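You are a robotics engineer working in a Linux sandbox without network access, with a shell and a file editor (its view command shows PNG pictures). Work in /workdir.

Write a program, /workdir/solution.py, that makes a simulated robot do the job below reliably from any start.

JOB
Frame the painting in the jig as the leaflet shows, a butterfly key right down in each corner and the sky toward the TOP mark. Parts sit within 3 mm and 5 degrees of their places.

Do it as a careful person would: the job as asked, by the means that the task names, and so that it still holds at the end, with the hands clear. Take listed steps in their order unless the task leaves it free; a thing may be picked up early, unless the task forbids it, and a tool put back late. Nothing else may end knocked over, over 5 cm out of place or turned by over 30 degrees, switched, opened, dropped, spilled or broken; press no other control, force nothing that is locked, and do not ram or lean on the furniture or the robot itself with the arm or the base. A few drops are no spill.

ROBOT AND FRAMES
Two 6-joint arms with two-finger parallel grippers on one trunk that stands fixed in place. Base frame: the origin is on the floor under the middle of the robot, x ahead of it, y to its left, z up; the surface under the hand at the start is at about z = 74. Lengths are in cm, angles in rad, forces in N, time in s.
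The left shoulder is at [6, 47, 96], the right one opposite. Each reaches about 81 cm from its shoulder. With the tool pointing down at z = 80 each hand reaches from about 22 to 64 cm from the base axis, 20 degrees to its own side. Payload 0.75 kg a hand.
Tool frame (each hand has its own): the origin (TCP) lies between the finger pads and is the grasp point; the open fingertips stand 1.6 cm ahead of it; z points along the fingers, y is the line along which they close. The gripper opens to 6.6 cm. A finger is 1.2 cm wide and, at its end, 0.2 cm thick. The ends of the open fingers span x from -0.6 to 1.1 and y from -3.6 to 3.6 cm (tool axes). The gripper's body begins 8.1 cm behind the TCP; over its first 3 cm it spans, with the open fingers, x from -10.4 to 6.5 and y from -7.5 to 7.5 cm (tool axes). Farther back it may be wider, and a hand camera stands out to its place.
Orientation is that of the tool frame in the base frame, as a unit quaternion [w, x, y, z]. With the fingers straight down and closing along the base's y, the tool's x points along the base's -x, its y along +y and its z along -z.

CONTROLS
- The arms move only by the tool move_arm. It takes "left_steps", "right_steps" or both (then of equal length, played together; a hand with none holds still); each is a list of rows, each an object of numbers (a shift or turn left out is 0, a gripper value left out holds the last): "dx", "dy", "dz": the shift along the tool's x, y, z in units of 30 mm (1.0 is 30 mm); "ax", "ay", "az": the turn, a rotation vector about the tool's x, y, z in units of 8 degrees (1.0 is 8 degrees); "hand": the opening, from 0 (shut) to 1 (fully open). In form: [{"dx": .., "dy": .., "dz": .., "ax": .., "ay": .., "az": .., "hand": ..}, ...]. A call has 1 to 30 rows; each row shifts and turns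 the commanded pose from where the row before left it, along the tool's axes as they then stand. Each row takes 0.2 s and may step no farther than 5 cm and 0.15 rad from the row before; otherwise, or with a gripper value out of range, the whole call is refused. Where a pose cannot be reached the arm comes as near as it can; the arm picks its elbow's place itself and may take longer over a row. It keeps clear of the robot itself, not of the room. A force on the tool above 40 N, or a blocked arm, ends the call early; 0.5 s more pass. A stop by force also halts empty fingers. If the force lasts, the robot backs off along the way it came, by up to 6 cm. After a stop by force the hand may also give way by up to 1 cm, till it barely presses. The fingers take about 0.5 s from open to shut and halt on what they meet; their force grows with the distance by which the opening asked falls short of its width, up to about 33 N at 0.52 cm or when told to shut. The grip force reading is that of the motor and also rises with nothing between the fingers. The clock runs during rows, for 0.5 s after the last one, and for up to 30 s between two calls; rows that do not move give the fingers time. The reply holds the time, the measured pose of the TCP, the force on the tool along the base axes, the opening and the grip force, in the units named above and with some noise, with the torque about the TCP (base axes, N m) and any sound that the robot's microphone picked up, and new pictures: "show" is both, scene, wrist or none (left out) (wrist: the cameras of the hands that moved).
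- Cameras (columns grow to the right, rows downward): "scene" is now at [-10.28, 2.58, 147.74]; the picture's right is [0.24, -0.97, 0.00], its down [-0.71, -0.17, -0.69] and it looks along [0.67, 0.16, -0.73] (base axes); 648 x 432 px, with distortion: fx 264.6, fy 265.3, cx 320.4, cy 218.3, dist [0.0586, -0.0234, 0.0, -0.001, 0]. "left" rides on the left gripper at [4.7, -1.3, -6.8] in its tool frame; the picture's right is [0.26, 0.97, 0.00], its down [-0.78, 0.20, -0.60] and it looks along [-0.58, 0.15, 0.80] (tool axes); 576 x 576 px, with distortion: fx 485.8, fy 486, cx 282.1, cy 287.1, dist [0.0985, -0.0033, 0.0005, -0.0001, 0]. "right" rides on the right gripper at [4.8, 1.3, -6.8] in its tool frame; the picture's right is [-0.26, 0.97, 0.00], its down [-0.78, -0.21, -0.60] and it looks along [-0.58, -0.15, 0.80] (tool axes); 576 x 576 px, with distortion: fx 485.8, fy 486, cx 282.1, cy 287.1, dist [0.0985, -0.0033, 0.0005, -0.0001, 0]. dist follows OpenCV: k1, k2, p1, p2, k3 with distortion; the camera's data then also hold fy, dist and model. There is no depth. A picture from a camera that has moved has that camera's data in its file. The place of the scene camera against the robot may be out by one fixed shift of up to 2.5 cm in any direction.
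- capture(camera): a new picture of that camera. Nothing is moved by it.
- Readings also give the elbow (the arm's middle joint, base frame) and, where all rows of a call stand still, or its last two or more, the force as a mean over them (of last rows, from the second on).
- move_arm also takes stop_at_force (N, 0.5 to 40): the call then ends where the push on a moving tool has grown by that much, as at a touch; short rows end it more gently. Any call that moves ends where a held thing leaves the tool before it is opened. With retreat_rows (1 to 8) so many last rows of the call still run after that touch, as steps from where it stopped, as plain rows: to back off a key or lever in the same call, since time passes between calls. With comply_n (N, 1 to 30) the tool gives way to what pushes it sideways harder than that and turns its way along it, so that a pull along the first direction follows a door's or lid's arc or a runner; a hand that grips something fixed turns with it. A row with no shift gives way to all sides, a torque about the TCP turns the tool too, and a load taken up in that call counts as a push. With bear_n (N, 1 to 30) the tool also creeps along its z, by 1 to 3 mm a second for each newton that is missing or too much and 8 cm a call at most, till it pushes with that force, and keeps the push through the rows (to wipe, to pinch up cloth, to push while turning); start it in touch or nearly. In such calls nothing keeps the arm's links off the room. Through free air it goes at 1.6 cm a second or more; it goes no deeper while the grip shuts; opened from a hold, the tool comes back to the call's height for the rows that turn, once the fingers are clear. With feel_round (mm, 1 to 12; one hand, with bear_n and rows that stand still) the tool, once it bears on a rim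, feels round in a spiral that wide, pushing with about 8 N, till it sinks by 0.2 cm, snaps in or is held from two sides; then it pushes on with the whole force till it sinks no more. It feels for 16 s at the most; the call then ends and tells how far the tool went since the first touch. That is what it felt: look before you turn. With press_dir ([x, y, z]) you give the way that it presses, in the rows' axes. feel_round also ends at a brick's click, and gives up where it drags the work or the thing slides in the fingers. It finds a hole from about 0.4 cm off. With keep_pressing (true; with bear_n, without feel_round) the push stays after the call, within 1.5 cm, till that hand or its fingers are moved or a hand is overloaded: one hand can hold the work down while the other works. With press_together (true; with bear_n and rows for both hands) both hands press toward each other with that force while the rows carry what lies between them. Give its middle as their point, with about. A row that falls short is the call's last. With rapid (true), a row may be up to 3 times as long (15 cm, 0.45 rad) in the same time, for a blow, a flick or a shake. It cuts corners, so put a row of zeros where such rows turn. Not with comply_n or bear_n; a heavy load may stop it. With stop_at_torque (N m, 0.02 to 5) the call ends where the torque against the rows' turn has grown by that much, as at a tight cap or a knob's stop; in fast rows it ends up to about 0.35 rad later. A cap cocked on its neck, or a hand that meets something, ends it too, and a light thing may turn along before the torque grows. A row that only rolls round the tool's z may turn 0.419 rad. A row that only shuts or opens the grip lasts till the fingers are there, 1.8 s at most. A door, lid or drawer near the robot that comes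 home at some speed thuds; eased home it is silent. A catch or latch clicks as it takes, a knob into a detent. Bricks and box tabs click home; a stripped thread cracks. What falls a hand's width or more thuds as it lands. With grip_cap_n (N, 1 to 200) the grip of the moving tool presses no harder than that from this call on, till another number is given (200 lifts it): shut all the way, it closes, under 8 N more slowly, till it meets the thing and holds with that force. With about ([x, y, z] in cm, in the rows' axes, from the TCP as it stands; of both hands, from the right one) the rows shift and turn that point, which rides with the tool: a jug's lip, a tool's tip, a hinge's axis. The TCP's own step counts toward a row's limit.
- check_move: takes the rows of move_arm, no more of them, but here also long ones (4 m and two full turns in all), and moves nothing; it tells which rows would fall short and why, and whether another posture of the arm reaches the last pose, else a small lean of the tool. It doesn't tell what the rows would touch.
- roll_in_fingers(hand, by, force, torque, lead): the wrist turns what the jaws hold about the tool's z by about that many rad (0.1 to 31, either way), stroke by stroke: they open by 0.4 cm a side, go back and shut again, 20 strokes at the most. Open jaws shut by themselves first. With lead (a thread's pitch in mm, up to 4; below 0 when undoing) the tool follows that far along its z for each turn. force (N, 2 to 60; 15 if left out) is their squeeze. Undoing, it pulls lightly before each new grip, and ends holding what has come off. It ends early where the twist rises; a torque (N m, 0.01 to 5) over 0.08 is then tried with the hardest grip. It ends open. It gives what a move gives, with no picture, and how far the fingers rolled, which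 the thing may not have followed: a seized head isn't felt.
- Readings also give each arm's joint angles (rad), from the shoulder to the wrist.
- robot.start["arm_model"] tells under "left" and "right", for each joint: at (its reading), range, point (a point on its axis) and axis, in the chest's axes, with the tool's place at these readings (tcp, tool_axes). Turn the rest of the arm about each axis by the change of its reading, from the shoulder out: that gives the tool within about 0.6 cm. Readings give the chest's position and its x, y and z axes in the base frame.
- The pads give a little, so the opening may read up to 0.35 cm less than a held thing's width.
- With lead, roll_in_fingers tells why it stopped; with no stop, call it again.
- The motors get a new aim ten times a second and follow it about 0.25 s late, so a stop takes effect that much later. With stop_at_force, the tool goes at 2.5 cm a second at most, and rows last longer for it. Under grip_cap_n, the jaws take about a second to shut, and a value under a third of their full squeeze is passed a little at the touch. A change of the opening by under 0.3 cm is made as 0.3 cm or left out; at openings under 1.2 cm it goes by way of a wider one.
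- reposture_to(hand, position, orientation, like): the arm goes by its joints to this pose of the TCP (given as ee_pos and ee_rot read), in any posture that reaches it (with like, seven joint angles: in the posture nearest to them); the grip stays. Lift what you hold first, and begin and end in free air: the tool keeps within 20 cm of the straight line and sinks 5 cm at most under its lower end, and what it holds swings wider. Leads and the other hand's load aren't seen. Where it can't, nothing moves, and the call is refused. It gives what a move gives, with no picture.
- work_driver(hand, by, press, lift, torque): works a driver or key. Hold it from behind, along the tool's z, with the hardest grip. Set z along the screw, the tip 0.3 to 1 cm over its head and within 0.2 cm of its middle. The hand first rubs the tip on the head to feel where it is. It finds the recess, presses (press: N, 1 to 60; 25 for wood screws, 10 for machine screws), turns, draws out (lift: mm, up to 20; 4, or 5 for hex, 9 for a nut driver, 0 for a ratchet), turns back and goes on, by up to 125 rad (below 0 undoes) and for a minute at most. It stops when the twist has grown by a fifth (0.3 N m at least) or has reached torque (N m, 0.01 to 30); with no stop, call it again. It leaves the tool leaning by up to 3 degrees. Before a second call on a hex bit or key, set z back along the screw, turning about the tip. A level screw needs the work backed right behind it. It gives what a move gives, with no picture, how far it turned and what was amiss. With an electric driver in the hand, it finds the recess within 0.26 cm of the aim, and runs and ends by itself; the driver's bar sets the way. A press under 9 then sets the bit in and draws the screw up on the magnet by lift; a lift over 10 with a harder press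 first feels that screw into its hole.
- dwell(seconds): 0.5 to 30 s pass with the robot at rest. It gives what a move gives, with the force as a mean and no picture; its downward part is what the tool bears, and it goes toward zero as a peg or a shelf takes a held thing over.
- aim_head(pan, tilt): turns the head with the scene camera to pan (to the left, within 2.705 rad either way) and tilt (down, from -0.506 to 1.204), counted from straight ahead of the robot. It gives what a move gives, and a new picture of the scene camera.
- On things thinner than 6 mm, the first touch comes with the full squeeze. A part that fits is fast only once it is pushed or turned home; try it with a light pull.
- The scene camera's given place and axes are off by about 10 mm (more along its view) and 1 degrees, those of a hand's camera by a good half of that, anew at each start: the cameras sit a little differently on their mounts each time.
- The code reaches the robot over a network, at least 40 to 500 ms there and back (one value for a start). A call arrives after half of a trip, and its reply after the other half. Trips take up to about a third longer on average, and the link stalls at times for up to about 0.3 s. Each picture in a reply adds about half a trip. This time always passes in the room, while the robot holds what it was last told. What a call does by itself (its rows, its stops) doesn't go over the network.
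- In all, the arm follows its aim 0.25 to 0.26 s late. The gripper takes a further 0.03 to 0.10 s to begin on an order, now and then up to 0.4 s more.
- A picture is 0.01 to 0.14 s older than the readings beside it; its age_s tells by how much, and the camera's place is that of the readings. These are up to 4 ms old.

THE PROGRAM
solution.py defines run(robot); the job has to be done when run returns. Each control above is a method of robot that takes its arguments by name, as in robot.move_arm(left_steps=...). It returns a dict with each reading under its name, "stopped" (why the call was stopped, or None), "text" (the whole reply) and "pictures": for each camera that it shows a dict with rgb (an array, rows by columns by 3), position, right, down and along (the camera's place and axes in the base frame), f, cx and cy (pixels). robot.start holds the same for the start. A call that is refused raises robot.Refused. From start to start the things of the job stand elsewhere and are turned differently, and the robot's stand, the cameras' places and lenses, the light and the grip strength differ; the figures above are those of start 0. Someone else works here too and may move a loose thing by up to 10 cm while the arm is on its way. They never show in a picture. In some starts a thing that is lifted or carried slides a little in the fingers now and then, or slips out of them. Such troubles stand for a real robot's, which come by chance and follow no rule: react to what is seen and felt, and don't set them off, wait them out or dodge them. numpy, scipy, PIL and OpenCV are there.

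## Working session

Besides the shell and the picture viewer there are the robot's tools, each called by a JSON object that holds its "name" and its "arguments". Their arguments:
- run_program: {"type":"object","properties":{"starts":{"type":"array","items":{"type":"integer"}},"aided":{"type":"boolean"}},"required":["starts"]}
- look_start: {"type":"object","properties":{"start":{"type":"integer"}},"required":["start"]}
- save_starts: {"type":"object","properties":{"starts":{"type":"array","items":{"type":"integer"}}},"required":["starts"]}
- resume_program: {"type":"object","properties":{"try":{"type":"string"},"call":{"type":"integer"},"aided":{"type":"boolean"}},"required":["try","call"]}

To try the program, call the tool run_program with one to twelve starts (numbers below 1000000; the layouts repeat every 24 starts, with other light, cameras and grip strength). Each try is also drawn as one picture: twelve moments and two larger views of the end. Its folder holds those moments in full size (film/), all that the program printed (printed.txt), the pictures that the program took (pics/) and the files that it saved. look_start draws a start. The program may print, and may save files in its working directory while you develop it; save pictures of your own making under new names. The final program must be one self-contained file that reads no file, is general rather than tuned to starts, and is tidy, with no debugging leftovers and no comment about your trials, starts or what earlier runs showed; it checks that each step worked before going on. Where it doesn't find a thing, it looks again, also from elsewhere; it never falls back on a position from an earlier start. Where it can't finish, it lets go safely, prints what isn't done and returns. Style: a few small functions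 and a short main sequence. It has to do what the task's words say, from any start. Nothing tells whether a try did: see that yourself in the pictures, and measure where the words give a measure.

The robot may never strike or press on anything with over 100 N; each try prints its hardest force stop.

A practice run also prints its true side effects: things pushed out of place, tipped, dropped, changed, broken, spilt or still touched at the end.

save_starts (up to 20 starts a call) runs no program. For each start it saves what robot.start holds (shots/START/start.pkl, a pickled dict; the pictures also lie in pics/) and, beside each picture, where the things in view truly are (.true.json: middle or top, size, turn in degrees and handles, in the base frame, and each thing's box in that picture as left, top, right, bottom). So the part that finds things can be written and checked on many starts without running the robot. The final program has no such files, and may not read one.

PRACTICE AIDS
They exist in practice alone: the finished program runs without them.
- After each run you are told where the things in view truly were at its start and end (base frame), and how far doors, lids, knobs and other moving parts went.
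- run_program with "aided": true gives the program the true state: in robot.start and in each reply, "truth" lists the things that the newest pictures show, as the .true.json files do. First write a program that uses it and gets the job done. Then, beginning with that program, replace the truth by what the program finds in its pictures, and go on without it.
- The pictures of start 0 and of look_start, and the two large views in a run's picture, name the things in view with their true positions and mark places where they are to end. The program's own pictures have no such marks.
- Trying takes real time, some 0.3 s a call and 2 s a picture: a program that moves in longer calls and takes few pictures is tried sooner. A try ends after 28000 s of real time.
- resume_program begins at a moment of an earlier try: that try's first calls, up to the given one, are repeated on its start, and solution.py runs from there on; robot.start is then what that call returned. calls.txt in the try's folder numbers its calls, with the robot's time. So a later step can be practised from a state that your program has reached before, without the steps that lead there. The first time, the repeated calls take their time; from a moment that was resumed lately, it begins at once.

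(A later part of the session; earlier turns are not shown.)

```bash
cd /workdir; cat src/a_geometry.py src/b_shapes.py src/c_vision.py
```

```text
"""Frame a two-panel painting in a jig: four mitred rails, four butterfly keys, two panels.

Lengths are in cm and angles in rad. A pose is a 4 x 4 matrix in the base frame.
"""
import itertools
from collections import namedtuple

import cv2
import numpy as np
from numpy.linalg import inv, norm
from scipy.spatial import ConvexHull
from scipy.spatial.transform import Rotation

DEG = np.pi / 180
TABLE = 74.0
RANDOM = np.random.default_rng(1)


# ---------------------------------------------------------------- poses

def shift(x=0.0, y=0.0, z=0.0):
    pose = np.eye(4)
    pose[:3, 3] = x, y, z
    return pose


def turn(axis, angle):
    """Pose (or stack of poses) turned about axis 0, 1 or 2."""
    angle = np.asarray(angle, float)
    pose = np.broadcast_to(np.eye(4), angle.shape + (4, 4)).copy()
    i, j = (axis + 1) % 3, (axis + 2) % 3
    pose[..., i, i] = pose[..., j, j] = np.cos(angle)
    pose[..., j, i], pose[..., i, j] = np.sin(angle), -np.sin(angle)
    return pose


def planar(x, y, z, yaw):
    return shift(x, y, z) @ turn(2, yaw)


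def yaw_of(pose):
    return np.arctan2(pose[1, 0], pose[0, 0])


def wrap(angle, period=2 * np.pi):
    return (angle + period / 2) % period - period / 2


def carry(pose, points):
    """Points taken from a pose's frame into its parent's."""
    return np.asarray(points, float) @ pose[:3, :3].T + pose[:3, 3]


def screw(twist, centre=np.zeros(3)):
    """The motion that shifts `centre` by twist[:3] and turns about it by twist[3:]."""
    pose = np.eye(4)
    pose[:3, :3] = Rotation.from_rotvec(twist[3:]).as_matrix()
    pose[:3, 3] = twist[:3] + centre - pose[:3, :3] @ centre
    return pose


def between(start, end):
    """Shift and rotation vector, in the base axes, from one pose to another."""
    rotation = Rotation.from_matrix(end[:3, :3] @ start[:3, :3].T)
    return np.r_[end[:3, 3] - start[:3, 3], rotation.as_rotvec()]


def wobble(pose, shifts, turns):
    """Twists about the base origin: typical shifts along, and turns about, a pose's axes."""
    axes = pose[:3, :3].T
    moves = np.c_[axes * np.reshape(shifts, (-1, 1)), np.zeros((3, 3))]
    spins = axes * np.reshape(turns, (-1, 1))
    modes = np.r_[moves, np.c_[np.cross(pose[:3, 3], spins), spins]]
    return modes[norm(modes, axis=1) > 0]


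# ---------------------------------------------------------------- shapes

class Shape:
    """Visible edges, sampled every millimetre, and the convex solids that hide them."""

    def __init__(self, edges, solids):
        points, tangents = [], []
        for a, b in edges:
            n = max(2, int(norm(b - a) / 0.1))
            points.append(a + np.outer((np.arange(n) + 0.5) / n, b - a))
            tangents.append(np.tile((b - a) / norm(b - a), (n, 1)))
        self.points, self.tangents = np.concatenate(points), np.concatenate(tangents)
        self.solids = solids
        self.planes = [np.unique(ConvexHull(s).equations.round(5), axis=0) for s in solids]
        self.radius = norm(np.concatenate(solids), axis=1).max()

    def hides(self, eye, points):
        """Which points lie behind the shape as seen from the eye (all in the shape's frame)."""
        hidden = np.zeros(len(points), bool)
        for planes in self.planes:
            a = planes[:, :3] @ eye + planes[:, 3] + 0.02
            b = points @ planes[:, :3].T + planes[:, 3] + 0.02
            t = a / np.where(a == b, 1e-9, a - b)
            enter = np.where(a > 0, np.where(b <= 0, t, 1), 0).max(1)
            leave = np.where((a <= 0) & (b > 0), t, 1).min(1)
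            hidden |= enter < leave
        return hidden

    def gap(self, points):
        """Rough signed distance of points from the shape."""
        return np.min([(points @ p[:, :3].T + p[:, 3]).max(-1) for p in self.planes], axis=0)


Body = namedtuple("Body", "shape pose")


def level(outline, z):
    return np.array([(x, y, z) for x, y in outline], float)


def prism(outline, low, high):
    return np.r_[level(outline, low), level(outline, high)]


def ring(corners):
    return list(zip(corners, np.roll(corners, -1, axis=0)))


def oblong(x0, x1, y0, y1):
    return [(x0, y0), (x1, y0), (x1, y1), (x0, y1)]


def box_edges(outline, low, high):
    foot, top = level(outline, low), level(outline, high)
    return ring(foot) + ring(top) + list(zip(foot, top))


HALF = 9.05
RAIL_TOP, RAIL_FACE, LEDGE_TOP, RAIL_WIDTH = 1.8, 3.0, 0.8, 4.3
SOCKET_FLOOR, SOCKET_FROM_TIP = 0.6, 2.1
KEY_HEIGHT, PANEL_HEIGHT, PLATE, BLOCK_TOP = 1.6, 2.0, 1.2, 0.8


def rail_shape():
    """Origin under the middle of the outer face; x along the rail, y toward its ledge."""
    tip = np.array([HALF, 0.0])
    along, into = np.array([-1, 1]) / np.sqrt(2), np.array([-1, -1]) / np.sqrt(2)
    socket = [tip + along * (SOCKET_FROM_TIP + s) + into * d
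              for s, d in ((-0.41, 0), (-0.70, 1.135), (0.70, 1.135), (0.41, 0))]
    end = [tip, *socket, np.array([HALF - RAIL_FACE, RAIL_FACE])]
    knee = np.array([HALF - RAIL_WIDTH, RAIL_WIDTH])
    flip = np.array([-1, 1])
    foot = [tip, knee, knee * flip, tip * flip]
    ledge = level([end[-1], knee, knee * flip, end[-1] * flip], LEDGE_TOP)
    edges = ring(level(end + [p * flip for p in end[::-1]], RAIL_TOP - 0.015))
    edges += ring(level(foot, 0)) + ring(ledge)[:3]
    solids = [prism(foot, 0, SOCKET_FLOOR),
              prism([end[-1], knee, knee * flip, end[-1] * flip], 0, LEDGE_TOP),
              prism([socket[2], socket[3], end[-1], end[-1] * flip, socket[3] * flip,
                     socket[2] * flip], 0, RAIL_TOP),
              prism([(socket[1][0], 0), socket[1], socket[2], socket[2] * flip,
                     socket[1] * flip, (-socket[1][0], 0)], 0, RAIL_TOP),
              prism(oblong(-6, 6, 0, RAIL_FACE), 0, RAIL_TOP)]
    for side in (1, flip):
        edges += [prism([tip * side], 0, RAIL_TOP), prism([knee * side], 0, LEDGE_TOP)]
        solids.append(prism(np.array([tip, socket[0], socket[1], (socket[1][0], 0)]) * side,
                            0, RAIL_TOP))
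        pin = np.array([3.0, 3.65]) * side
        around = np.array([(np.cos(a), np.sin(a)) for a in np.arange(8) * np.pi / 4])
        edges += ring(level(pin + 0.16 * around, 1.38))
        solids.append(np.r_[prism(pin + 0.3 * around, 0.7, 1.2), level(pin + 0.15 * around, 1.38)])
    return Shape(edges, solids)


def key_shape():
    """Origin under the waist; x from end to end. The foot is chamfered."""
    def bow(inset, z):
        half, waist = 1.085 - inset, 0.36 - 1.03 * inset
        wing = waist + 0.266 * half
        return level([(half, wing), (0, waist), (-half, wing),
                      (-half, -wing), (0, -waist), (half, -wing)], z)
    sole, low, top = bow(0.16, 0), bow(0, 0.31), bow(0, KEY_HEIGHT - 0.01)
    edges = ring(sole) + ring(low) + ring(top)
    edges += [pair for i in (0, 2, 3, 5) for pair in ((sole[i], low[i]), (low[i], top[i]))]
    return Shape(edges, [np.r_[sole[i], low[i], top[i]] for i in ([0, 1, 4, 5], [1, 2, 3, 4])])


def panel_shape():
    """Origin under the middle; x toward the sky."""
    outline = oblong(-5.95, 5.95, -2.925, 2.925)
    return Shape(box_edges(outline, 0, PANEL_HEIGHT), [prism(outline, 0, PANEL_HEIGHT)])


def jig_shape():
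    """Origin on the plate in the middle of the frame; x toward the TOP mark."""
    plate = oblong(-11.1, 12.9, -11.1, 11.1)
    edges = ring(level(plate, 0)) + ring(level(plate, -PLATE))
    edges += ring(level(oblong(11.0, 12.4, -2.19, 2.19), 0))
    solids = [prism(plate, -PLATE, 0)]
    section = [(9.12, 0), (9.12, 0.5), (9.34, BLOCK_TOP), (10.54, BLOCK_TOP), (10.54, 0)]
    for quarter, side in itertools.product(range(4), (1, -1)):
        a, b = (carry(turn(2, quarter * np.pi / 2), [(x, side * y, z) for x, z in section])
                for y in (4.58, 8.58))
        edges += ring(a) + ring(b) + list(zip(a, b))
        solids.append(np.r_[a, b])
    return Shape(edges, solids)


TIP = np.array([0.37, 0.0, 1.6])


def finger_shape():
    """The finger on the tool's +y side when shut, in the tool frame."""
    near, far, back = (0.87, 0, 1.61), (-0.13, 0, 1.59), (0.87, 0.152, 1.61)
    roots = [(1.855, 0.527, -3.475), (-1.925, 0.492, -3.54), (1.9, 2.404, -3.475), (-1.925, 2.4, -3.54)]
    edges = np.array([(near, far), (near, back), (near, roots[0]), (far, roots[1]),
                      (back, roots[2]), ((0.244, 0.178, -0.153), (0.898, 0.527, -3.49))])
    blade = [near, far, back, (-0.13, 0.152, 1.59), *roots]
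    heel = [*roots, *((x, y, z) for x, z in ((3.6, -4.85), (3.6, -5.8), (-2.2, -5.8)) for y in (0.55, 2.9))]
    return Shape(edges, [np.array(blade), np.array(heel)])


RAIL, KEY, PANEL, JIG, FINGER = rail_shape(), key_shape(), panel_shape(), jig_shape(), finger_shape()


def fingers(tool, gap):
    return [Body(FINGER, tool @ np.diag([1, side, 1, 1]) @ shift(y=gap / 2)) for side in (1, -1)]


# ---------------------------------------------------------------- matching shapes to pictures

Fit = namedtuple("Fit", "motion score count weight")
BINS = 8


class Picture:
    """A picture with its camera's pose (x right, y down, z ahead) and lens."""

    def __init__(self, data):
        self.rgb = np.asarray(data["rgb"])
        self.pose = shift(*data["position"])
        self.pose[:3, :3] = Rotation.from_matrix(
            np.array([data["right"], data["down"], data["along"]]).T).as_matrix()
        self.focal = np.array([data["f"], data.get("fy", data["f"])])
        self.middle = np.array([data["cx"], data["cy"]])
        self.dist = np.array(data.get("dist", np.zeros(5)), float)
        self.size = np.array(self.rgb.shape[1::-1])
        self.smooth = cv2.GaussianBlur(self.rgb.astype(np.float32), (0, 0), 0.8)
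        self.tone = cv2.GaussianBlur(16 * np.sqrt(self.rgb.astype(np.float32)), (0, 0), 0.8)
        self.clear = np.ones(self.rgb.shape[:2], bool)
        self.maps = {}

    def project(self, points):
        local = (np.asarray(points, float) - self.pose[:3, 3]) @ self.pose[:3, :3]
        x, y = np.moveaxis(local[..., :2] / np.maximum(local[..., 2:], 0.2), -1, 0)
        k1, k2, p1, p2, k3 = self.dist
        r = np.minimum(x * x + y * y, 2.5)
        gain = 1 + r * (k1 + r * (k2 + r * k3))
        bent = [x * gain + 2 * p1 * x * y + p2 * (r + 2 * x * x),
                y * gain + 2 * p2 * x * y + p1 * (r + 2 * y * y)]
        return np.stack(bent, -1) * self.focal + self.middle

    def on_plane(self, pixels, z):
        """Where the rays of these pixels meet the level plane at height z."""
        flat = (np.reshape(pixels, (-1, 1, 2)) - self.middle) / self.focal
        rays = np.c_[cv2.undistortPoints(flat, np.eye(3), self.dist)[:, 0], np.ones(len(flat))]
        rays = rays @ self.pose[:3, :3].T
        return self.pose[:3, 3] + rays * (z - self.pose[2, 3]) / np.minimum(rays[:, 2:], -1e-3)

    def shows(self, pixels, border=4, mask=True):
        inside = ((pixels >= border) & (pixels < self.size - border)).all(-1)
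        u, v = np.moveaxis(np.clip(pixels, 0, self.size - 1).round().astype(int), -1, 0)
        return inside & (self.clear & mask)[v, u]

    def silhouette(self, bodies, grow=0):
        mask = np.zeros(self.clear.shape, np.uint8)
        for body in bodies:
            for solid in body.shape.solids:
                pixels = np.clip(self.project(carry(body.pose, solid)), -4000, 4000)
                cv2.fillConvexPoly(mask, cv2.convexHull(pixels.round().astype(np.int32)), 1)
        return cv2.dilate(mask, np.ones((2 * grow + 1,) * 2, np.uint8)) > 0

    def edge_map(self, scale):
        """Edge strength (0 to 1) for each direction of the normal, in cells of `scale` pixels."""
        if scale not in self.maps and scale == 1:
            gx, gy = (cv2.Sobel(self.tone, cv2.CV_32F, *d, scale=0.25) for d in ((1, 0), (0, 1)))
            xx, xy, yy = (cv2.GaussianBlur((a * b).sum(2), (0, 0), 0.8)
                          for a, b in ((gx, gx), (gx, gy), (gy, gy)))
            double = np.arange(BINS, dtype=np.float32)[:, None, None] * (2 * np.pi / BINS)
            ridge = np.hypot(xx - yy, 2 * xy) + 1e-6
            facing = np.maximum((np.cos(double) * (xx - yy) + np.sin(double) * 2 * xy) / ridge, 0)
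            self.maps[1] = facing ** 2 * (self.clear * ridge / (ridge + 250)).astype(np.float32)
        elif scale not in self.maps:
            self.maps[scale] = np.array([
                cv2.GaussianBlur(cv2.dilate(layer, np.ones((scale, scale), np.uint8))
                                 [scale // 2::scale, scale // 2::scale], (0, 0), 0.7)
                for layer in self.edge_map(1)])
        return self.maps[scale]


class Outline:
    """The edge points of some bodies that one picture can show, evenly spread over it."""

    def __init__(self, picture, bodies, screens, motion):
        self.picture = picture
        bodies = [Body(b.shape, motion @ b.pose) for b in bodies]
        points = np.concatenate([carry(b.pose, b.shape.points) for b in bodies])
        tangents = np.concatenate([b.shape.tangents @ b.pose[:3, :3].T for b in bodies])
        pixels = picture.project(points)
        run = picture.project(points + 0.01 * tangents) - pixels
        length = norm(run, axis=1) + 1e-9
        keep = (np.diff(np.cumsum(length * 10) // 4, prepend=0) > 0) & picture.shows(pixels)
        for body in bodies + list(screens):
            back = inv(body.pose)
            keep[keep] = ~body.shape.hides(carry(back, picture.pose[:3, 3]), carry(back, points[keep]))
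        self.points = carry(inv(motion), points[keep])
        self.normals = (run / length[:, None])[keep] @ np.array([[0, -1], [1, 0]])

    def linearise(self, motion, modes):
        """Pixels after the motion, and how each mode (a twist) moves them."""
        points = carry(motion, self.points)
        pixels = self.picture.project(points)
        moved = points[:, None] + 1e-3 * (modes[:, :3] + np.cross(modes[:, 3:], points[:, None]))
        return pixels, (self.picture.project(moved) - pixels[:, None]) * 1e3

    def edges(self, pixels, window):
        """Offset along each normal to the best edge within the window, and its strength."""
        steps = np.arange(-window - 1, window + 1.01, 0.5)
        side = self.normals @ np.array([[0, 1], [-1, 0]])
        grid = pixels[:, None] + steps[:, None] * self.normals[:, None]
        profile = sum(cv2.remap(self.picture.tone, (grid + k * side[:, None]).astype(np.float32), None,
                                cv2.INTER_LINEAR) for k in (-2, -1, 0, 1, 2)) / 5
        slope = norm(profile[:, 2:] - profile[:, :-2], axis=2)
        before, here, after = slope[:, :-2], slope[:, 1:-1], slope[:, 2:]
        steps = steps[2:-2]
        peak = (here >= before) & (here >= after) & self.picture.shows(grid[:, 2:-2], 1)
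        strength = peak * here ** 2 / (here ** 2 + 25)
        best = np.arange(len(pixels)), (strength * here ** 0.3 * np.exp(-(steps / window) ** 2)).argmax(1)
        bend = np.minimum(before[best] - 2 * here[best] + after[best], -1e-6)
        return steps[best[1]] + np.clip(0.25 * (before[best] - after[best]) / bend, -0.3, 0.3), strength[best]


def coarse_guesses(outlines, modes, centre, spread):
    """The few most promising mixes of the modes round `centre`, by a search from coarse to fine."""
    parts = []
    motion = screw_of(centre, modes, outlines)
    for outline in outlines:
        few = slice(None, None, 1 + len(outline.points) * len(outlines) // 260)
        pixels, moves = outline.linearise(motion, modes)
        normals = outline.normals[few]
        bins = np.round(np.arctan2(normals[:, 1], normals[:, 0]) * BINS / np.pi).astype(int) % BINS
        parts.append((outline.picture, pixels[few], moves[few], normals, bins))
    across = np.concatenate([np.einsum("nkd,nd->nk", p[2], p[3]) for p in parts])
    firmness = across.T @ across / len(across)

    def scatter(shape, pixels):
        """Random mixes that move the edges by about so many pixels, and no more than the modes allow."""
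        root = np.linalg.cholesky(inv(np.eye(len(modes)) + firmness / pixels ** 2))
        return RANDOM.normal(size=(*shape, len(modes))) @ root.T

    def merit(mixes, scale):
        total = 0
        for picture, pixels, moves, _, bins in parts:
            layers = picture.edge_map(scale)
            cells = ((pixels + np.tensordot(mixes - centre, moves, (1, 1)) + 0.5) / scale).astype(int)
            u, v = np.moveaxis(np.clip(cells, 0, np.array(layers.shape[:0:-1]) - 1), -1, 0)
            total = total + (layers[bins, v, u] * ((u == cells[..., 0]) & (v == cells[..., 1]))).sum(1)
        return total / len(across) - 0.003 * (mixes ** 2).sum(1)

    reach = min(np.sqrt(np.trace(firmness)), 2 * spread)
    scales = [s for s in (8, 4, 2) if s < reach / 2.5] + [1]
    mixes = centre + 1.2 * scatter([int(np.clip(200 * reach, 400, 5000))], spread)
    mixes[0] = centre
    mixes = mixes[np.argsort(-merit(mixes, scales[0]))[:32]]
    for scale in np.repeat(scales, 3):
        tries = mixes[:, None] + scatter((len(mixes), 24), 0.6 * scale) * 0.8
        tries[:, 0] = mixes
        merits = merit(tries.reshape(-1, len(modes)), scale).reshape(len(mixes), -1)
        mixes = tries[np.arange(len(mixes)), merits.argmax(1)]
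        mixes = mixes[np.argsort(-merits.max(1))[:max(8, int(len(mixes) * 0.9))]]
    distinct = [mixes[0]]
    for mix in mixes:
        if min(np.std(across @ (mix - other)) for other in distinct) > 1.2:
            distinct.append(mix)
    return distinct[:3]


def polish(outlines, modes, mix, windows):
    """Robust least squares on the distances to the nearest edges."""
    for window in windows:
        motion = screw_of(mix, modes, outlines)
        slopes, offsets, strengths = [], [], []
        for outline in outlines:
            pixels, moves = outline.linearise(motion, np.eye(6))
            offset, strength = outline.edges(pixels, window)
            slopes.append(np.einsum("nkd,nd->nk", moves, outline.normals))
            offsets.append(offset)
            strengths.append(strength)
        slopes, offsets, strengths = map(np.concatenate, (slopes, offsets, strengths))
        across, step = slopes @ modes.T, np.zeros(len(mix))
        for _ in range(4):
            miss = offsets - across @ step
            weights = strengths / (1 + (miss / (0.3 * window)) ** 2) ** 2
            step = np.linalg.solve(across.T @ (across * weights[:, None]) + np.eye(len(mix)),
                                   across.T @ (weights * offsets) - mix)
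        mix = mix + step
    score = np.mean(strengths * np.exp(-(miss / 1.0) ** 2))
    return mix, score, slopes.T @ (slopes * weights[:, None])


def screw_of(mix, modes, outlines):
    twist = mix @ modes
    centre = np.concatenate([o.points for o in outlines]).mean(0)
    return screw(np.r_[twist[:3] + np.cross(twist[3:], centre), twist[3:]], centre)


def align(jobs, modes):
    """The rigid motion that lays bodies onto their edges in pictures.

    jobs: (picture, bodies to match, bodies that may hide them) for each picture.
    modes: twists of one standard deviation each, along which the motion is sought.
    """
    def outlines_after(motion):
        found = [Outline(*job, motion) for job in jobs]
        return [o for o in found if len(o.points) >= 8]

    best, best_merit = Fit(np.eye(4), 0.0, 0, np.zeros((6, 6))), -np.inf
    best_mix = np.zeros(len(modes))
    for spread in (1000, 10, 3):
        outlines = outlines_after(best.motion)
        if not outlines:
            break
        guesses = coarse_guesses(outlines, modes, best_mix, spread)
        guesses.append(polish(outlines, modes, guesses[0], (14, 12, 9, 6, 4) if spread > 3 else (5, 4))[0])
        for mix in guesses:
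            seen = outlines_after(screw_of(mix, modes, outlines))
            if seen:
                mix, score, weight = polish(seen, modes, mix, (3, 3, 2, 2, 1.5))
                if score - 0.003 * mix @ mix > best_merit:
                    best_merit, best_mix = score - 0.003 * mix @ mix, mix
                    best = Fit(screw_of(mix, modes, seen), score, sum(len(o.points) for o in seen), weight)
    return best
```

```bash
cd /workdir; cat src/d_kinematics.py src/e_finding.py src/f_arm.py
```

```text
# ---------------------------------------------------------------- kinematics

UPPER_ARM, UPPER_ARM_OFFSET, FOREARM, HAND = 30.0, 5.955, 30.0, 19.98
LOWEST = np.array([-3.03, -1.8, 0.33, -3.03, 0.15, -3.035])
HIGHEST = np.array([3.03, 1.215, 3.08, 3.03, 2.18, 3.035])
MASSES = ((1, 0.8, (2, 0, 20.6)), (2, 0.32, (0, 0, 10.5)), (3, 0.41, (0, 0, -4.9)),
          (4, 0.115, (0, 0, 4.7)), (5, 0.84, (-1, 0, 11)))


def links(sign, q):
    """Poses of the six joints and of the tool; sign is 1 for the left arm, -1 for the right."""
    q = np.moveaxis(q, -1, 0)
    steps = [shift(6, 47 * sign, 96) @ turn(2, -sign * q[0]), turn(1, q[1]),
             shift(UPPER_ARM_OFFSET, 0, UPPER_ARM) @ turn(1, q[2]),
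             shift(z=FOREARM) @ turn(2, -sign * q[3]), turn(1, q[4]),
             turn(2, -sign * q[5]), shift(z=HAND)]
    return list(itertools.accumulate(steps, np.matmul))


def forward(sign, q):
    return links(sign, q)[-1]


def jacobian(sign, q, point=np.zeros(3)):
    """Shift of a point of the tool and turn of the tool, in the base axes, for each joint's turn."""
    *joints, tool = links(sign, q)
    axes = np.array([j[:3, 1] if i in (1, 2, 4) else -sign * j[:3, 2] for i, j in enumerate(joints)])
    levers = carry(tool, point) - np.array([j[:3, 3] for j in joints])
    return np.c_[np.cross(axes, levers), axes].T


def weight_torques(sign, q):
    """Torque of the arm's own weight on each joint, in N m."""
    *joints, tool = links(sign, q)
    torques = np.zeros(6)
    for link, mass, centre in MASSES:
        lift = jacobian(sign, q, carry(inv(tool) @ joints[link], centre))[2]
        torques[:link + 1] -= 0.0981 * mass * lift[:link + 1]
    return torques


def inverse(sign, tool):
    """Joint angles for a tool pose or a stack of them; not finite where it is out of reach."""
    wrist = tool[..., :3, 3] - HAND * tool[..., :3, 2] - [6, 47 * sign, 96]
    x, y, z = np.moveaxis(wrist, -1, 0)
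    upper, offset = np.hypot(UPPER_ARM, UPPER_ARM_OFFSET), np.arctan2(UPPER_ARM_OFFSET, UPPER_ARM)
    cosine = ((wrist ** 2).sum(-1) - upper ** 2 - FOREARM ** 2) / (2 * upper * FOREARM)
    bend = np.arccos(np.where(np.abs(cosine) <= 1, cosine, np.nan))
    lean = np.arctan2(np.hypot(x, y), z) - np.arctan2(FOREARM * np.sin(bend), upper + FOREARM * cosine)
    heading = np.arctan2(y, x)
    rest = turn(1, -lean - bend) @ turn(2, -heading) @ tool
    return np.stack([-sign * heading, lean - offset, bend + offset,
                     -sign * np.arctan2(rest[..., 1, 2], rest[..., 0, 2]),
                     np.arccos(np.clip(rest[..., 2, 2], -1, 1)),
                     -sign * np.arctan2(rest[..., 2, 1], -rest[..., 2, 0])], -1)


def within_limits(q, margin=0.0):
    return ((q >= LOWEST + margin) & (q <= HIGHEST - margin)).all(-1)


def pointing(heading, tilt):
    """Tool turned so that its camera looks toward `heading`, the fingers tilted that way."""
    return turn(2, heading) @ turn(1, np.pi - np.asarray(tilt))


# ---------------------------------------------------------------- finding things by their colours

# Colour as a multiple of the table's grey, and how far its log brightness and hue may stray.
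COLOURS = {"walnut": ((0.6, 0.465, 0.4), 0.7, 0.25), "wood": ((1.4, 1.28, 1.05), 0.3, 0.22),
           "barn": ((1.33, 0.6, 0.6), 0.5, 0.45), "spruce": ((0.52, 0.74, 0.56), 0.55, 0.24),
           "lawn": ((1.08, 1.2, 0.7), 0.4, 0.25), "sky": ((1.14, 1.28, 1.4), 0.3, 0.15)}
Kind = namedtuple("Kind", "name shape height cell turns patches")


def panel_kind(motif):
    return Kind(motif + " panel", PANEL, PANEL_HEIGHT, 0.4, 24, [
        (motif, 0.55, oblong(-3, 1.5, -1.8, 1.8)), ("lawn", 0.25, oblong(-5.7, -3.8, -2.7, 2.7)),
        ("sky", 0.2, oblong(3.8, 5.7, -2.7, 2.7))])


JIGS = Kind("jig", JIG, 0, 0.6, 48, [
    ("wood", 2.5, oblong(-11.1, 12.9, -11.1, 11.1)), ("wood", -1.9, oblong(-13.1, 14.9, -13.1, 13.1))])
RAILS = Kind("rail", RAIL, 1.3, 0.35, 36, [
    ("walnut", 1.8, [(-8.9, 0), (8.9, 0), (4.8, 4.1), (-4.8, 4.1)]),
    ("walnut", -1.5, [(-10.9, -0.9), (10.9, -0.9), (5.1, 5.0), (-5.1, 5.0)]),
    ("table", 0.5, oblong(-11, 11, -2.5, 6.5)), ("table", -0.3, oblong(-6, 6, 0.5, 3.5))])
KEYS = Kind("key", KEY, 1.3, 0.2, 1, [
    ("wood", 0.7, oblong(-0.4, 0.4, -0.4, 0.4)), ("wood", -1.2, oblong(-2.6, 2.6, -2.6, 2.6)),
    ("table", 0.7, oblong(-3, 3, -3, 3)), ("table", -0.7, oblong(-0.7, 0.7, -0.7, 0.7))])
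BARNS, SPRUCES = panel_kind("barn"), panel_kind("spruce")


def against_table(picture):
    """Log colour of each pixel over the table's, which is taken from the plain grey pixels round it."""
    colour = np.log(picture.smooth + 1)
    small = cv2.resize(colour, None, fx=0.25, fy=0.25, interpolation=cv2.INTER_AREA)
    light = small.mean(-1)
    pixels = np.stack(np.indices(light.shape)[::-1], -1) * 4 + 1.5
    x, y, _ = picture.on_plane(pixels, TABLE).T.reshape(3, *light.shape)
    plain = (small.std(-1) < 0.085) & (light > np.log(70)) & (norm(np.gradient(light), axis=0) < 0.035)
    plain &= picture.shows(pixels, 0) & (np.abs(x - 50) < 25) & (np.abs(y - 5) < 50)
    grey = np.median(small[plain], axis=0) if plain.sum() > 30 else np.full(3, np.log(150), np.float32)
    small -= grey
    plain &= (np.abs(small.mean(-1)) < 0.25) & (small.std(-1) < 0.035)
    weight = cv2.GaussianBlur(plain.astype(np.float32), (0, 0), 7)[..., None] + 0.005
    drift = cv2.GaussianBlur(small * plain[..., None], (0, 0), 7) / weight
    return colour - grey - cv2.resize(drift, colour.shape[1::-1])


def likeness(colours, name):
    """How well (0 to 1) log colours against the table's match a named colour."""
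    def match(off, brightness, hue):
        light = off.mean(-1)
        miss = (light / brightness) ** 2 + ((off - light[..., None]) ** 2).sum(-1) / hue ** 2
        return (1 / (1 + miss ** 2)).astype(np.float32)

    table = match(colours, np.where(colours.mean(-1) > 0, 0.14, 0.7), 0.1)
    if name == "table":
        return table
    ratio, brightness, hue = COLOURS[name]
    return (1 - table) * match(colours - np.log(ratio), brightness, hue)


def spot(picture, kind, area, extent, known=(), floor=TABLE, most=6):
    """Likely poses of a kind of thing in an area (x0, x1, y0, y1), as (score, pose), best first.

    What lies outside the table's extent, or behind known bodies, counts neither way.
    """
    half = int(max(norm(outline, axis=1).max() for *_, outline in kind.patches) / kind.cell) + 1
    xs, ys = (np.arange(low - half * kind.cell, high + half * kind.cell, kind.cell)
              for low, high in (area[:2], area[2:]))
    grid = np.stack(np.broadcast_arrays(xs[None], ys[:, None], floor + kind.height), -1)
    pixels = picture.project(grid)
    valid = (picture.shows(pixels, 1, ~picture.silhouette(known, 1)) & lookup(extent, grid)).astype(np.float32)
    colours = cv2.remap(against_table(picture), pixels.astype(np.float32), None, cv2.INTER_LINEAR)
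    maps = {colour: valid * likeness(colours, colour) for colour, *_ in kind.patches}
    yaws = np.arange(kind.turns) * 2 * np.pi / kind.turns
    scores = np.zeros((kind.turns, len(ys) - 2 * half, len(xs) - 2 * half), np.float32)
    for i, yaw in enumerate(yaws):
        for n, (colour, weight, outline) in enumerate(kind.patches):
            corners = carry(turn(2, yaw), level(outline, 0))[:, :2] / kind.cell + half
            patch = cv2.fillConvexPoly(np.zeros((2 * half + 1,) * 2, np.float32),
                                       (corners * 16).round().astype(np.int32), 1, shift=4)
            seen, total = (cv2.matchTemplate(m, patch / patch.sum(), cv2.TM_CCORR)
                           for m in (valid, maps[colour]))
            scores[i] += weight * total / np.maximum(seen, 0.6) - (n == 0) * (seen < 0.4)
    found, best = [], scores.max(0)
    for _ in range(most):
        v, u = np.unravel_index(best.argmax(), best.shape)
        pose = planar(xs[u + half], ys[v + half], floor, yaws[scores[:, v, u].argmax()])
        found.append((best[v, u], pose))
        best[kind.shape.gap(carry(inv(pose), grid[half:-half, half:-half])) < 1.8] = -9
    return found


# ---------------------------------------------------------------- the arms

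OPEN = 6.6
DROOP = np.array([0, 2.3, 2.7, 8, 7, 0]) * 1e-3       # rad that a joint gives for each N m of weight
STICK = np.array([3, 10.5, 8, 3.8, 2.8, 6.3]) * 1e-3  # rad by which friction holds a joint back
STIFFNESS = np.array([43, 265, 227, 10, 37, 10])      # N m for each rad
USUAL_WEIGHT = np.array([0, 8.5, 4, 0, 0, 0])
# What the readings miss, by its usual size: each joint's zero, its give under weight, the shoulder's
# place, the tool's place on the wrist, and a part for each joint that passes with the posture.
ZERO, GIVE, SHOULDER, WRIST, PASSING = slice(6), slice(6, 12), slice(12, 15), slice(15, 21), slice(21, 27)
ERRORS = np.r_[np.full(6, 1.6 * DEG), np.array([0, 0.15, 0.4, 1, 1, 0]) * DEG, 0.6, 0.6, 0.3,
               np.full(3, 0.15), np.full(3, 0.3 * DEG), np.array([0.08, 0.08, 0.1, 0.2, 0.2, 0.2]) * DEG]


class Trouble(Exception):
    """A step did not work out."""


class Arm:
    """One arm with its camera. It learns from pictures where its tool truly is."""

    def __init__(self, robot, side):
        self.robot, self.side, self.sign = robot, side, 1 if side == "left" else -1
        self.error, self.doubt = np.zeros(len(ERRORS)), np.diag(ERRORS ** 2)
        self.q = np.delete(robot.start[side + "_joint angles"], 2)
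        self.read(robot.start)
        self.aim = self.q - DROOP * weight_torques(self.sign, self.q)
        self.heading = np.zeros(6)
        self.mount = inv(forward(self.sign, self.q)) @ Picture(robot.start["pictures"][side]).pose
        self.held = self.grip = None

    def read(self, reply):
        q = np.delete(reply[self.side + "_joint angles"], 2)
        keep = np.ones(len(ERRORS))
        keep[PASSING] = np.exp(-norm(q - self.q) / 0.4 - 0.03)
        self.error = self.error * keep
        self.doubt = self.doubt * np.outer(keep, keep) + np.diag((1 - keep ** 2) * ERRORS ** 2)
        self.q, self.gap = q, reply[self.side + "_finger_gap"]
        self.force = np.array(reply[self.side + "_contact_force"])

    # ---- where the tool truly is

    def tool(self, q=None, error=None):
        q, e = self.q if q is None else q, self.error if error is None else error
        q = q + e[ZERO] + e[PASSING] + e[GIVE] * (weight_torques(self.sign, q) - USUAL_WEIGHT)
        return shift(*e[SHOULDER]) @ forward(self.sign, q) @ screw(e[WRIST])

    def rough_joints(self, tools):
        e = self.error
        return inverse(self.sign, shift(*-e[SHOULDER]) @ tools @ inv(screw(e[WRIST]))) - e[ZERO]

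    def joints(self, tool):
        """The readings at which the tool truly has a pose."""
        q = self.rough_joints(tool) - self.error[PASSING]
        if np.isfinite(q).all():
            q = q - self.error[GIVE] * (weight_torques(self.sign, q) - USUAL_WEIGHT)
        if not within_limits(q):
            raise Trouble(f"the {self.side} hand cannot reach there")
        return q

    def sensitivity(self):
        """The tool's twist about the base origin for each of the errors."""
        tool = self.tool()
        steps = [twist_of(tool, self.tool(error=self.error + 1e-5 * e)) for e in np.eye(len(ERRORS))]
        return np.array(steps).T * 1e5

    def modes(self):
        """Twists by which the tool may be off."""
        slopes, floor = self.sensitivity(), wobble(self.tool(), 0.05, 0.2 * DEG)
        return np.linalg.cholesky(2 * slopes @ self.doubt @ slopes.T + floor.T @ floor).T

    def learn(self, fit, loose=np.zeros((0, 6))):
        """Take in a fit to this hand's picture. Along the loose modes the things may be off, not the hand."""
        weight = fit.weight / (1 + fit.count / 25)
        pull = loose @ weight
        weight = weight - pull.T @ np.linalg.solve(pull @ loose.T + np.eye(len(loose)), pull)
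        slopes, tool = self.sensitivity(), self.tool()
        gain = self.doubt @ slopes.T @ np.linalg.solve(
            np.eye(6) + weight @ slopes @ self.doubt @ slopes.T, weight)
        self.error = self.error + gain @ twist_of(tool, inv(fit.motion) @ tool)
        self.doubt = self.doubt - gain @ slopes @ self.doubt
        self.doubt = (self.doubt + self.doubt.T) / 2

    # ---- moving

    def send(self, aims, gap=None, show="none"):
        """Command these joint angles, one a row."""
        poses = forward(self.sign, np.array([self.aim, *aims]))
        rows = []
        for step in inv(poses[:-1]) @ poses[1:]:
            values = np.r_[step[:3, 3] / 3, Rotation.from_matrix(step[:3, :3]).as_rotvec() / (8 * DEG)]
            rows.append(dict(zip(("dx", "dy", "dz", "ax", "ay", "az"), values.tolist())))
        if gap is not None:
            rows[0]["hand"] = float(np.clip(gap / OPEN, 0, 1))
        for first in range(0, len(rows), 30):
            try:
                reply = self.robot.move_arm(**{self.side + "_steps": rows[first:first + 30]}, show=show)
            except self.robot.Refused as refusal:
                raise Trouble(f"a move was refused: {refusal}") from None
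            self.read(reply)
            self.aim = aims[first:first + 30][-1]
            if reply["stopped"] or "short by" in reply["text"]:
                self.regain()
                raise Trouble(f"the {self.side} arm was stopped: {reply['stopped'] or 'out of reach'}")
        return reply

    def regain(self):
        """Make the commanded pose known again, where the arm stands."""
        self.aim, self.heading = self.q - DROOP * weight_torques(self.sign, self.q), np.zeros(6)
        pose = forward(self.sign, self.aim)
        try:
            self.read(self.robot.reposture_to(
                hand=self.side, position=pose[:3, 3].tolist(), like=np.insert(self.aim, 2, 0).tolist(),
                orientation=np.roll(Rotation.from_matrix(pose[:3, :3]).as_quat(), 1).tolist()))
        except self.robot.Refused:
            pass

    def follow(self, waypoints, stride=4.0, gap=None):
        """Go through joint readings in rows of `stride` cm, leading each joint by its droop and friction."""
        aims, last = [self.aim], self.q
        for q in waypoints:
            self.heading = np.where(np.abs(q - last) > 0.002, np.sign(q - last), self.heading)
            lead = self.heading * STICK - DROOP * weight_torques(self.sign, q)
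            aims += spaced(self.sign, aims[-1], last + lead, 4.0)
            aims += spaced(self.sign, aims[-1], q + lead, stride)
            last = q
        self.send(aims[1:] + aims[-1:], gap)

    def settle(self, q, within=0.06, tries=5):
        """Close the last gap to these readings, joint by joint."""
        for _ in range(tries):
            slopes, miss = jacobian(self.sign, q, TIP), q - self.q
            if norm(slopes[:3] @ miss) < within and norm(slopes[3:] @ miss) < 8 * within * DEG:
                break
            way = np.sign(miss) * (np.abs(miss) > 0.001)
            slack = way * STICK - (self.aim - self.q + DROOP * weight_torques(self.sign, self.q))
            step = np.abs(way) * miss + np.where(way == self.heading, 0, 0.75 * slack * np.abs(way))
            self.heading = np.where(way == 0, self.heading, way)
            aims = spaced(self.sign, self.aim, self.aim + step, 1.0)
            self.send(aims + aims[-1:])

    def slide(self, tool, stride=1.0, within=0.06, gap=None):
        """Take the tool in a straight line to a pose."""
        start = self.tool()
        twist = between(start, tool)
        count = 1 + int(norm(twist[:3]) / 2)
        path = [self.joints(screw(twist * (i + 1) / count, start[:3, 3]) @ start) for i in range(count)]
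        if norm(twist[:3]) > 0.25 or gap is not None:
            self.follow(path, stride, gap)
        self.settle(path[-1], within)

    def fingers_to(self, gap):
        self.send([self.aim] * 4, gap)

    def look(self):
        """A picture from this hand, with its fingers masked out."""
        picture = Picture(self.send([self.aim], show="wrist")["pictures"][self.side])
        return self.place_camera(picture)

    def place_camera(self, picture):
        tool = self.tool()
        picture.pose = tool @ self.mount
        picture.clear = ~picture.silhouette(fingers(tool, self.gap), 5)
        return picture

    def find_mount(self):
        """Measure how the camera sits on the gripper, from the fingers that it shows."""
        for gaps in ((3.5, OPEN), (2.5, 5, OPEN), (4.2, OPEN)):
            jobs = []
            for gap in gaps:
                self.fingers_to(gap)
                picture = self.look()
                picture.pose, picture.clear[:] = self.mount, True
                jobs.append((picture, fingers(np.eye(4), self.gap), []))
            fit = align(jobs, wobble(self.mount, 0.55, 0.5 * DEG))
            if fit.score > 0.6:
                break
        self.mount = inv(fit.motion) @ self.mount


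def twist_of(start, end):
    """The twist about the base origin that takes one pose to another near it."""
    step = between(start, end)
    return np.r_[step[:3] - np.cross(step[3:], start[:3, 3]), step[3:]]


def spaced(sign, start, end, stride):
    """Joint angles from start (left out) to end, close enough to each other for one row."""
    poses = forward(sign, start + np.outer(np.linspace(0, 1, 21), end - start))
    turns = Rotation.from_matrix(poses[:-1, :3, :3].transpose(0, 2, 1) @ poses[1:, :3, :3]).magnitude()
    count = 1 + int(20 * max(norm(np.diff(poses[:, :3, 3], axis=0), axis=1).max() / stride, turns.max() / 0.135))
    return list(start + np.outer(np.arange(1, count + 1) / count, end - start))
```

```bash
cd /workdir; cat src/g_bench.py dev/lib.py dev/build.py dev/t_spot.py dev/t_obst.py dev/x_ident.py
```

```text
# ---------------------------------------------------------------- what is on the bench

CELL = 0.25
CORNER = np.array([0.0, -70.0])
GRID = np.stack(np.meshgrid(np.arange(0, 100, CELL), np.arange(-70, 70, CELL)), -1)
WORKTOP = (22, 82, -52, 56)


class Part:
    """A loose thing. `doubt` is how far off its pose may be, in cm."""

    def __init__(self, kind, pose, doubt):
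        self.kind, self.shape, self.pose, self.doubt = kind, kind.shape, pose, doubt


def disc(radius):
    return cv2.getStructuringElement(cv2.MORPH_ELLIPSE, (2 * int(round(radius)) + 1,) * 2)


def over_grid(picture, mask, z):
    """A mask of pixels, read at each point of the grid at some height."""
    pixels = picture.project(np.dstack([GRID, np.full(GRID.shape[:2], z)]))
    return cv2.remap(mask.astype(np.uint8), pixels.astype(np.float32), None, cv2.INTER_NEAREST)


def large_patches(mask, least):
    _, labels, stats, _ = cv2.connectedComponentsWithStats(mask.astype(np.uint8), connectivity=4)
    return np.isin(labels, 1 + np.flatnonzero(stats[1:, 4] > least))


def bare_table(picture):
    """Mask of the pixels of the scene picture that show the table."""
    grey = (likeness(against_table(picture), "table") > 0.62).astype(np.uint8)
    return large_patches(cv2.morphologyEx(grey, cv2.MORPH_OPEN, disc(1)), 1000)


def table_extent(picture):
    bare = over_grid(picture, bare_table(picture), TABLE) * (GRID[..., 0] > 22)
    hull = cv2.convexHull(cv2.findNonZero(large_patches(bare, 0.2 * bare.sum()).astype(np.uint8)))
    return cv2.fillConvexPoly(np.zeros_like(bare), hull, 1) > 0


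def obstacle_heights(picture, extent, known):
    """Heights of whatever else stands on the table.

    A thing is taken to reach as high as the picture shows no table behind the line up from its foot.
    """
    other = (~bare_table(picture) & ~picture.silhouette(known, 4)).astype(np.uint8)
    other = large_patches(cv2.morphologyEx(other, cv2.MORPH_OPEN, disc(2)), 170)
    standing = cv2.erode(extent.astype(np.uint8), disc(2 / CELL))
    heights = np.zeros(extent.shape, np.float32)
    for z in np.arange(0, 28, 0.7):
        standing &= over_grid(picture, other, TABLE + z)
        heights += 0.7 * standing
    heights = cv2.morphologyEx(heights, cv2.MORPH_OPEN, disc(2))
    heights[GRID[..., 0] < 22] = 4
    heights[norm(np.abs(GRID) - [6, 47], axis=-1) < 13] = 22
    return TABLE + cv2.dilate(heights, disc(1 / CELL))


def lookup(table, points):
    u, v = np.moveaxis(np.nan_to_num((points[..., :2] - CORNER) / CELL).round().astype(int), -1, 0)
    return table[np.clip(v, 0, table.shape[0] - 1), np.clip(u, 0, table.shape[1] - 1)]


def raised(heights, bodies, margin):
    """A height map with some bodies added, each grown sideways by the margin."""
    layer = np.zeros_like(heights)
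    solids = [carry(body.pose, solid) for body in bodies for solid in body.shape.solids]
    for solid in sorted(solids, key=lambda s: s[:, 2].max()):
        corners = ((solid[:, :2] - CORNER) / CELL * 16).round().astype(np.int32)
        cv2.fillConvexPoly(layer, cv2.convexHull(corners), solid[:, 2].max(), shift=4)
    return np.maximum(heights, cv2.dilate(layer, disc(margin / CELL)))


import glob,os,sys
_src=os.path.join(os.path.dirname(os.path.abspath(__file__)),'..','src')
for _f in sorted(glob.glob(_src+'/[a-y]_*.py')): exec(compile(open(_f).read(),_f,'exec'))
import pickle,time,json
from montage import montage
np.set_printoptions(precision=2,suppress=True,linewidth=190)
def read_pose(r,side):
    q=r[side+'_ee_rot']; M=shift(*r[side+'_ee_pos']); M[:3,:3]=Rotation.from_quat([*q[1:],q[0]]).as_matrix(); return M
def overlay(pic,bodies,motion=np.eye(4),screens=(),g=.7,s=1,im=None,col=(0,255,0)):
    if im is None:
        im=(255*(pic.rgb[...,::-1]/255.)**g).astype(np.uint8); im[~pic.clear]//=2
        if s!=1: im=cv2.resize(im,None,fx=s,fy=s,interpolation=cv2.INTER_CUBIC)
    o=Outline(pic,bodies,screens,motion)
    for u in pic.project(carry(motion,o.points)): cv2.circle(im,tuple(int(t) for t in ((u+.5)*s-.5)*16),9,col,-1,cv2.LINE_AA,4)
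    return im
def tw(t): return np.r_[t[:3],t[3:]/DEG]
"""build.py [extra files...]: concatenates src modules (and extras) into solution.py"""
import glob,sys,os
os.chdir('/workdir')
args=sys.argv[1:]
pat='src/[a-z]_*.py'
if args and args[0].startswith('src/['): pat=args.pop(0)
open('solution.py','w').write(''.join(open(f).read() for f in sorted(glob.glob(pat))+args).rstrip()+'\n')
from lib import *
def truth(st):
    T={}
    for f in glob.glob(f'../shots/{st}/pics/*.true.json'):
        for t in json.load(open(f))['things']: T[t['name'],tuple(t['centre'])]=t
    return list(T.values())
def true_pose(t):
    M=planar(*t['centre'][:2],74,t['yaw']*DEG)
    return M@shift(y=-2.15) if 'rail' in t['name'] else M@turn(2,np.pi/2) if 'panel' in t['name'] else M
NAMES={'rail':'walnut rail','key':'butterfly key','barn panel':'barn panel','spruce panel':'spruce panel'}
if __name__=='__main__':
  for st in range(24):
    r=pickle.load(open(f'../shots/{st}/start.pkl','rb')); p=Picture(r['pictures']['scene']); tr=truth(st); out=[]
    t=time.time()
    s,P=spot(p,JIGS,(30,65,-25,25),75.2,1)[0]; out.append('jig %.2f %s %d'%(s,P[:2,3].round(1),yaw_of(P)/DEG))
    for k in (RAILS,KEYS,BARNS,SPRUCES):
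        TP=[true_pose(t) for t in tr if t['name']==NAMES[k.name]]; o=''
        for s,P in spot(p,k,(22,82,-50,55),most=6 if k in(RAILS,KEYS) else 2):
            ok=any(norm((P-Q)[:2,3])<4.5 and (k is KEYS or abs(wrap(yaw_of(P)-yaw_of(Q)))<.3) for Q in TP)
            o+=' %s%2d'%('+' if ok else '-',100*s)
        out.append(k.name[0]+o)
    print(st,' |'.join(out),round(time.time()-t,1))
from t_spot import *
ims=[]
P_=[(st,[r for r in pickle.load(open(f'../runs/007_start{st}/log.pkl','rb')) if r['tag']=='scene'][0]) for st in (1,2,3)]+[(st,pickle.load(open(f'../shots/{st}/start.pkl','rb'))) for st in range(24)]
for st,r in P_:
    p=Picture(r['pictures']['scene']); ext=table_extent(p); tr=truth(st); out=[]
    s,J=spot(p,JIGS,(30,65,-25,25),ext,floor=75.2,most=1)[0]
    J=max([(f.score,f.motion@P) for P in [planar(*J[:3,3]+[dx,0,0],0) for dx in (0,-1.8)] for f in [align([(p,[Body(JIG,P)],[])],wobble(P,[1,1,0],[0,0,2*DEG]))]],key=lambda a:a[0])[1]
    known=[Body(JIG,J)]; d=pickle.load(open('jigs.pkl','rb'))[st]-J[:2,3]
    for k in (BARNS,SPRUCES,RAILS,KEYS):
        TP=[true_pose(t) for t in tr if t['name']==NAMES[k.name]]; o=''
        if k is KEYS: H=obstacle_heights(p,ext,known); ext2=ext&(H<74.5)
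        for s,P in spot(p,k,WORKTOP,ext2 if k is KEYS else ext,known,most=6 if k in(RAILS,KEYS) else 2):
            ok=any(norm((Q-P)[:2,3]-d)<3.2 and (k is KEYS or abs(wrap(yaw_of(P)-yaw_of(Q)))<.4) for Q in TP)
            o+=' %s%2d'%('+' if ok else '-',100*s)
            if ok or s>.7: known.append(Body(k.shape,P))
        out.append(k.name[0]+o)
    print(st,' |'.join(out))
    if len(ims)<6:
        H=raised(obstacle_heights(p,ext,known),known,0)
        im=cv2.applyColorMap(np.clip(np.sqrt(H-74)*50,0,255).astype(np.uint8),cv2.COLORMAP_TURBO); im[~ext]//=2
        ims.append(np.ascontiguousarray(im.transpose(1,0,2)[::-1,::-1]))
montage(ims[:3],3,'m.png',1)
import pickle
LOG=[]
class Raw:
    def __init__(s,robot,side):
        s.robot,s.side,s.sign=robot,side,1 if side=='left' else -1
        s.take(robot.start); s.aim=s.q.copy()
    def take(s,r):
        s.q=np.delete(r[s.side+'_joint angles'],2); s.r=r
    def rows(s,aims,hand=None):
        out=[]
        for aim in aims:
            d=inv(forward(s.sign,s.aim))@forward(s.sign,aim); s.aim=np.array(aim)
            row=dict(zip(('dx','dy','dz','ax','ay','az'),map(float,np.r_[d[:3,3]/3,Rotation.from_matrix(d[:3,:3]).as_rotvec()/(8*DEG)])))
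            if hand is not None: row['hand']=hand
            out.append(row)
        return out
    def line(s,q,still=0):
        n=1
        while True:
            qs=s.aim+np.outer(np.arange(n+1)/n,q-s.aim); P=[forward(s.sign,a) for a in qs]
            d=np.array([between(a,b) for a,b in zip(P,P[1:])])
            if norm(d[:,:3],axis=1).max()<4.5 and norm(d[:,3:],axis=1).max()<.14: return list(qs[1:])+[q]*still
            n+=1
    def go(s,q,still=0,hand=None,show='none',tag=''):
        before=s.aim.copy(); q0=s.q.copy()
        rows=s.rows(s.line(q,still),hand)
        while rows:
            part,rows=rows[:30],rows[30:]
            r=s.robot.move_arm(**{s.side+'_steps':part},show=show if not rows else 'none')
        s.take(r); LOG.append(dict(r,side=s.side,aim=s.aim.copy(),before=before,q0=q0,tag=tag,n=len(part)))
        if r['stopped'] or 'short' in r['text']: print(r['text'][:300])
    def sync(s,q):
        P=forward(s.sign,q); x,y,z,w=Rotation.from_matrix(P[:3,:3]).as_quat()
        r=s.robot.reposture_to(hand=s.side,position=P[:3,3].tolist(),orientation=[w,x,y,z],like=np.insert(q,2,0).tolist())
        LOG.append(dict(r,side=s.side,aim=q.copy(),before=s.aim,q0=s.q,tag='sync',n=0))
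        s.take(r); s.aim=q.copy(); print(r['text'][:200].replace('\n','|'),(1000*(q-s.q)).round())
def run(robot):
    rng=np.random.default_rng(int(robot.start['left_ee_pos'][0]*100))
    A=[Raw(robot,s) for s in ('left','right')]
    park=[inverse(a.sign,shift(26,50*a.sign,102)@pointing(0,0)) for a in A]
    for a,p in zip(A,park):
        a.go(p,tag='unsynced'); print((1000*(a.aim-a.q)).round())
        a.sync(p)
    r=robot.aim_head(pan=0.0,tilt=0.85); LOG.append(dict(r,tag='scene'))
    for a,p in zip(A,park):
        for k in range(5):
            while True:
                P=shift(rng.uniform(32,52),a.sign*rng.uniform(0,40),rng.uniform(96,100))@pointing(rng.uniform(-2.5,2.5),rng.uniform(-.5,.5))
                q=inverse(a.sign,P)
                if within_limits(q,.15) and q[4]>.5 and abs(q[3])<1 and abs(q[5])<2: break
            a.go(q,tag='big')
            a.go(q,still=2,tag='rest')
            for j in range(3):
                a.go(a.aim+rng.choice([-1,1],6)*np.array([.03,.04,.04,.05,.05,.05])*(1 if j else -1)*[1,0.7,1,1,1,1],still=2*(j==1),tag='small')
        a.go(p,tag='big')
    pickle.dump(LOG,open('log.pkl','wb'))
```

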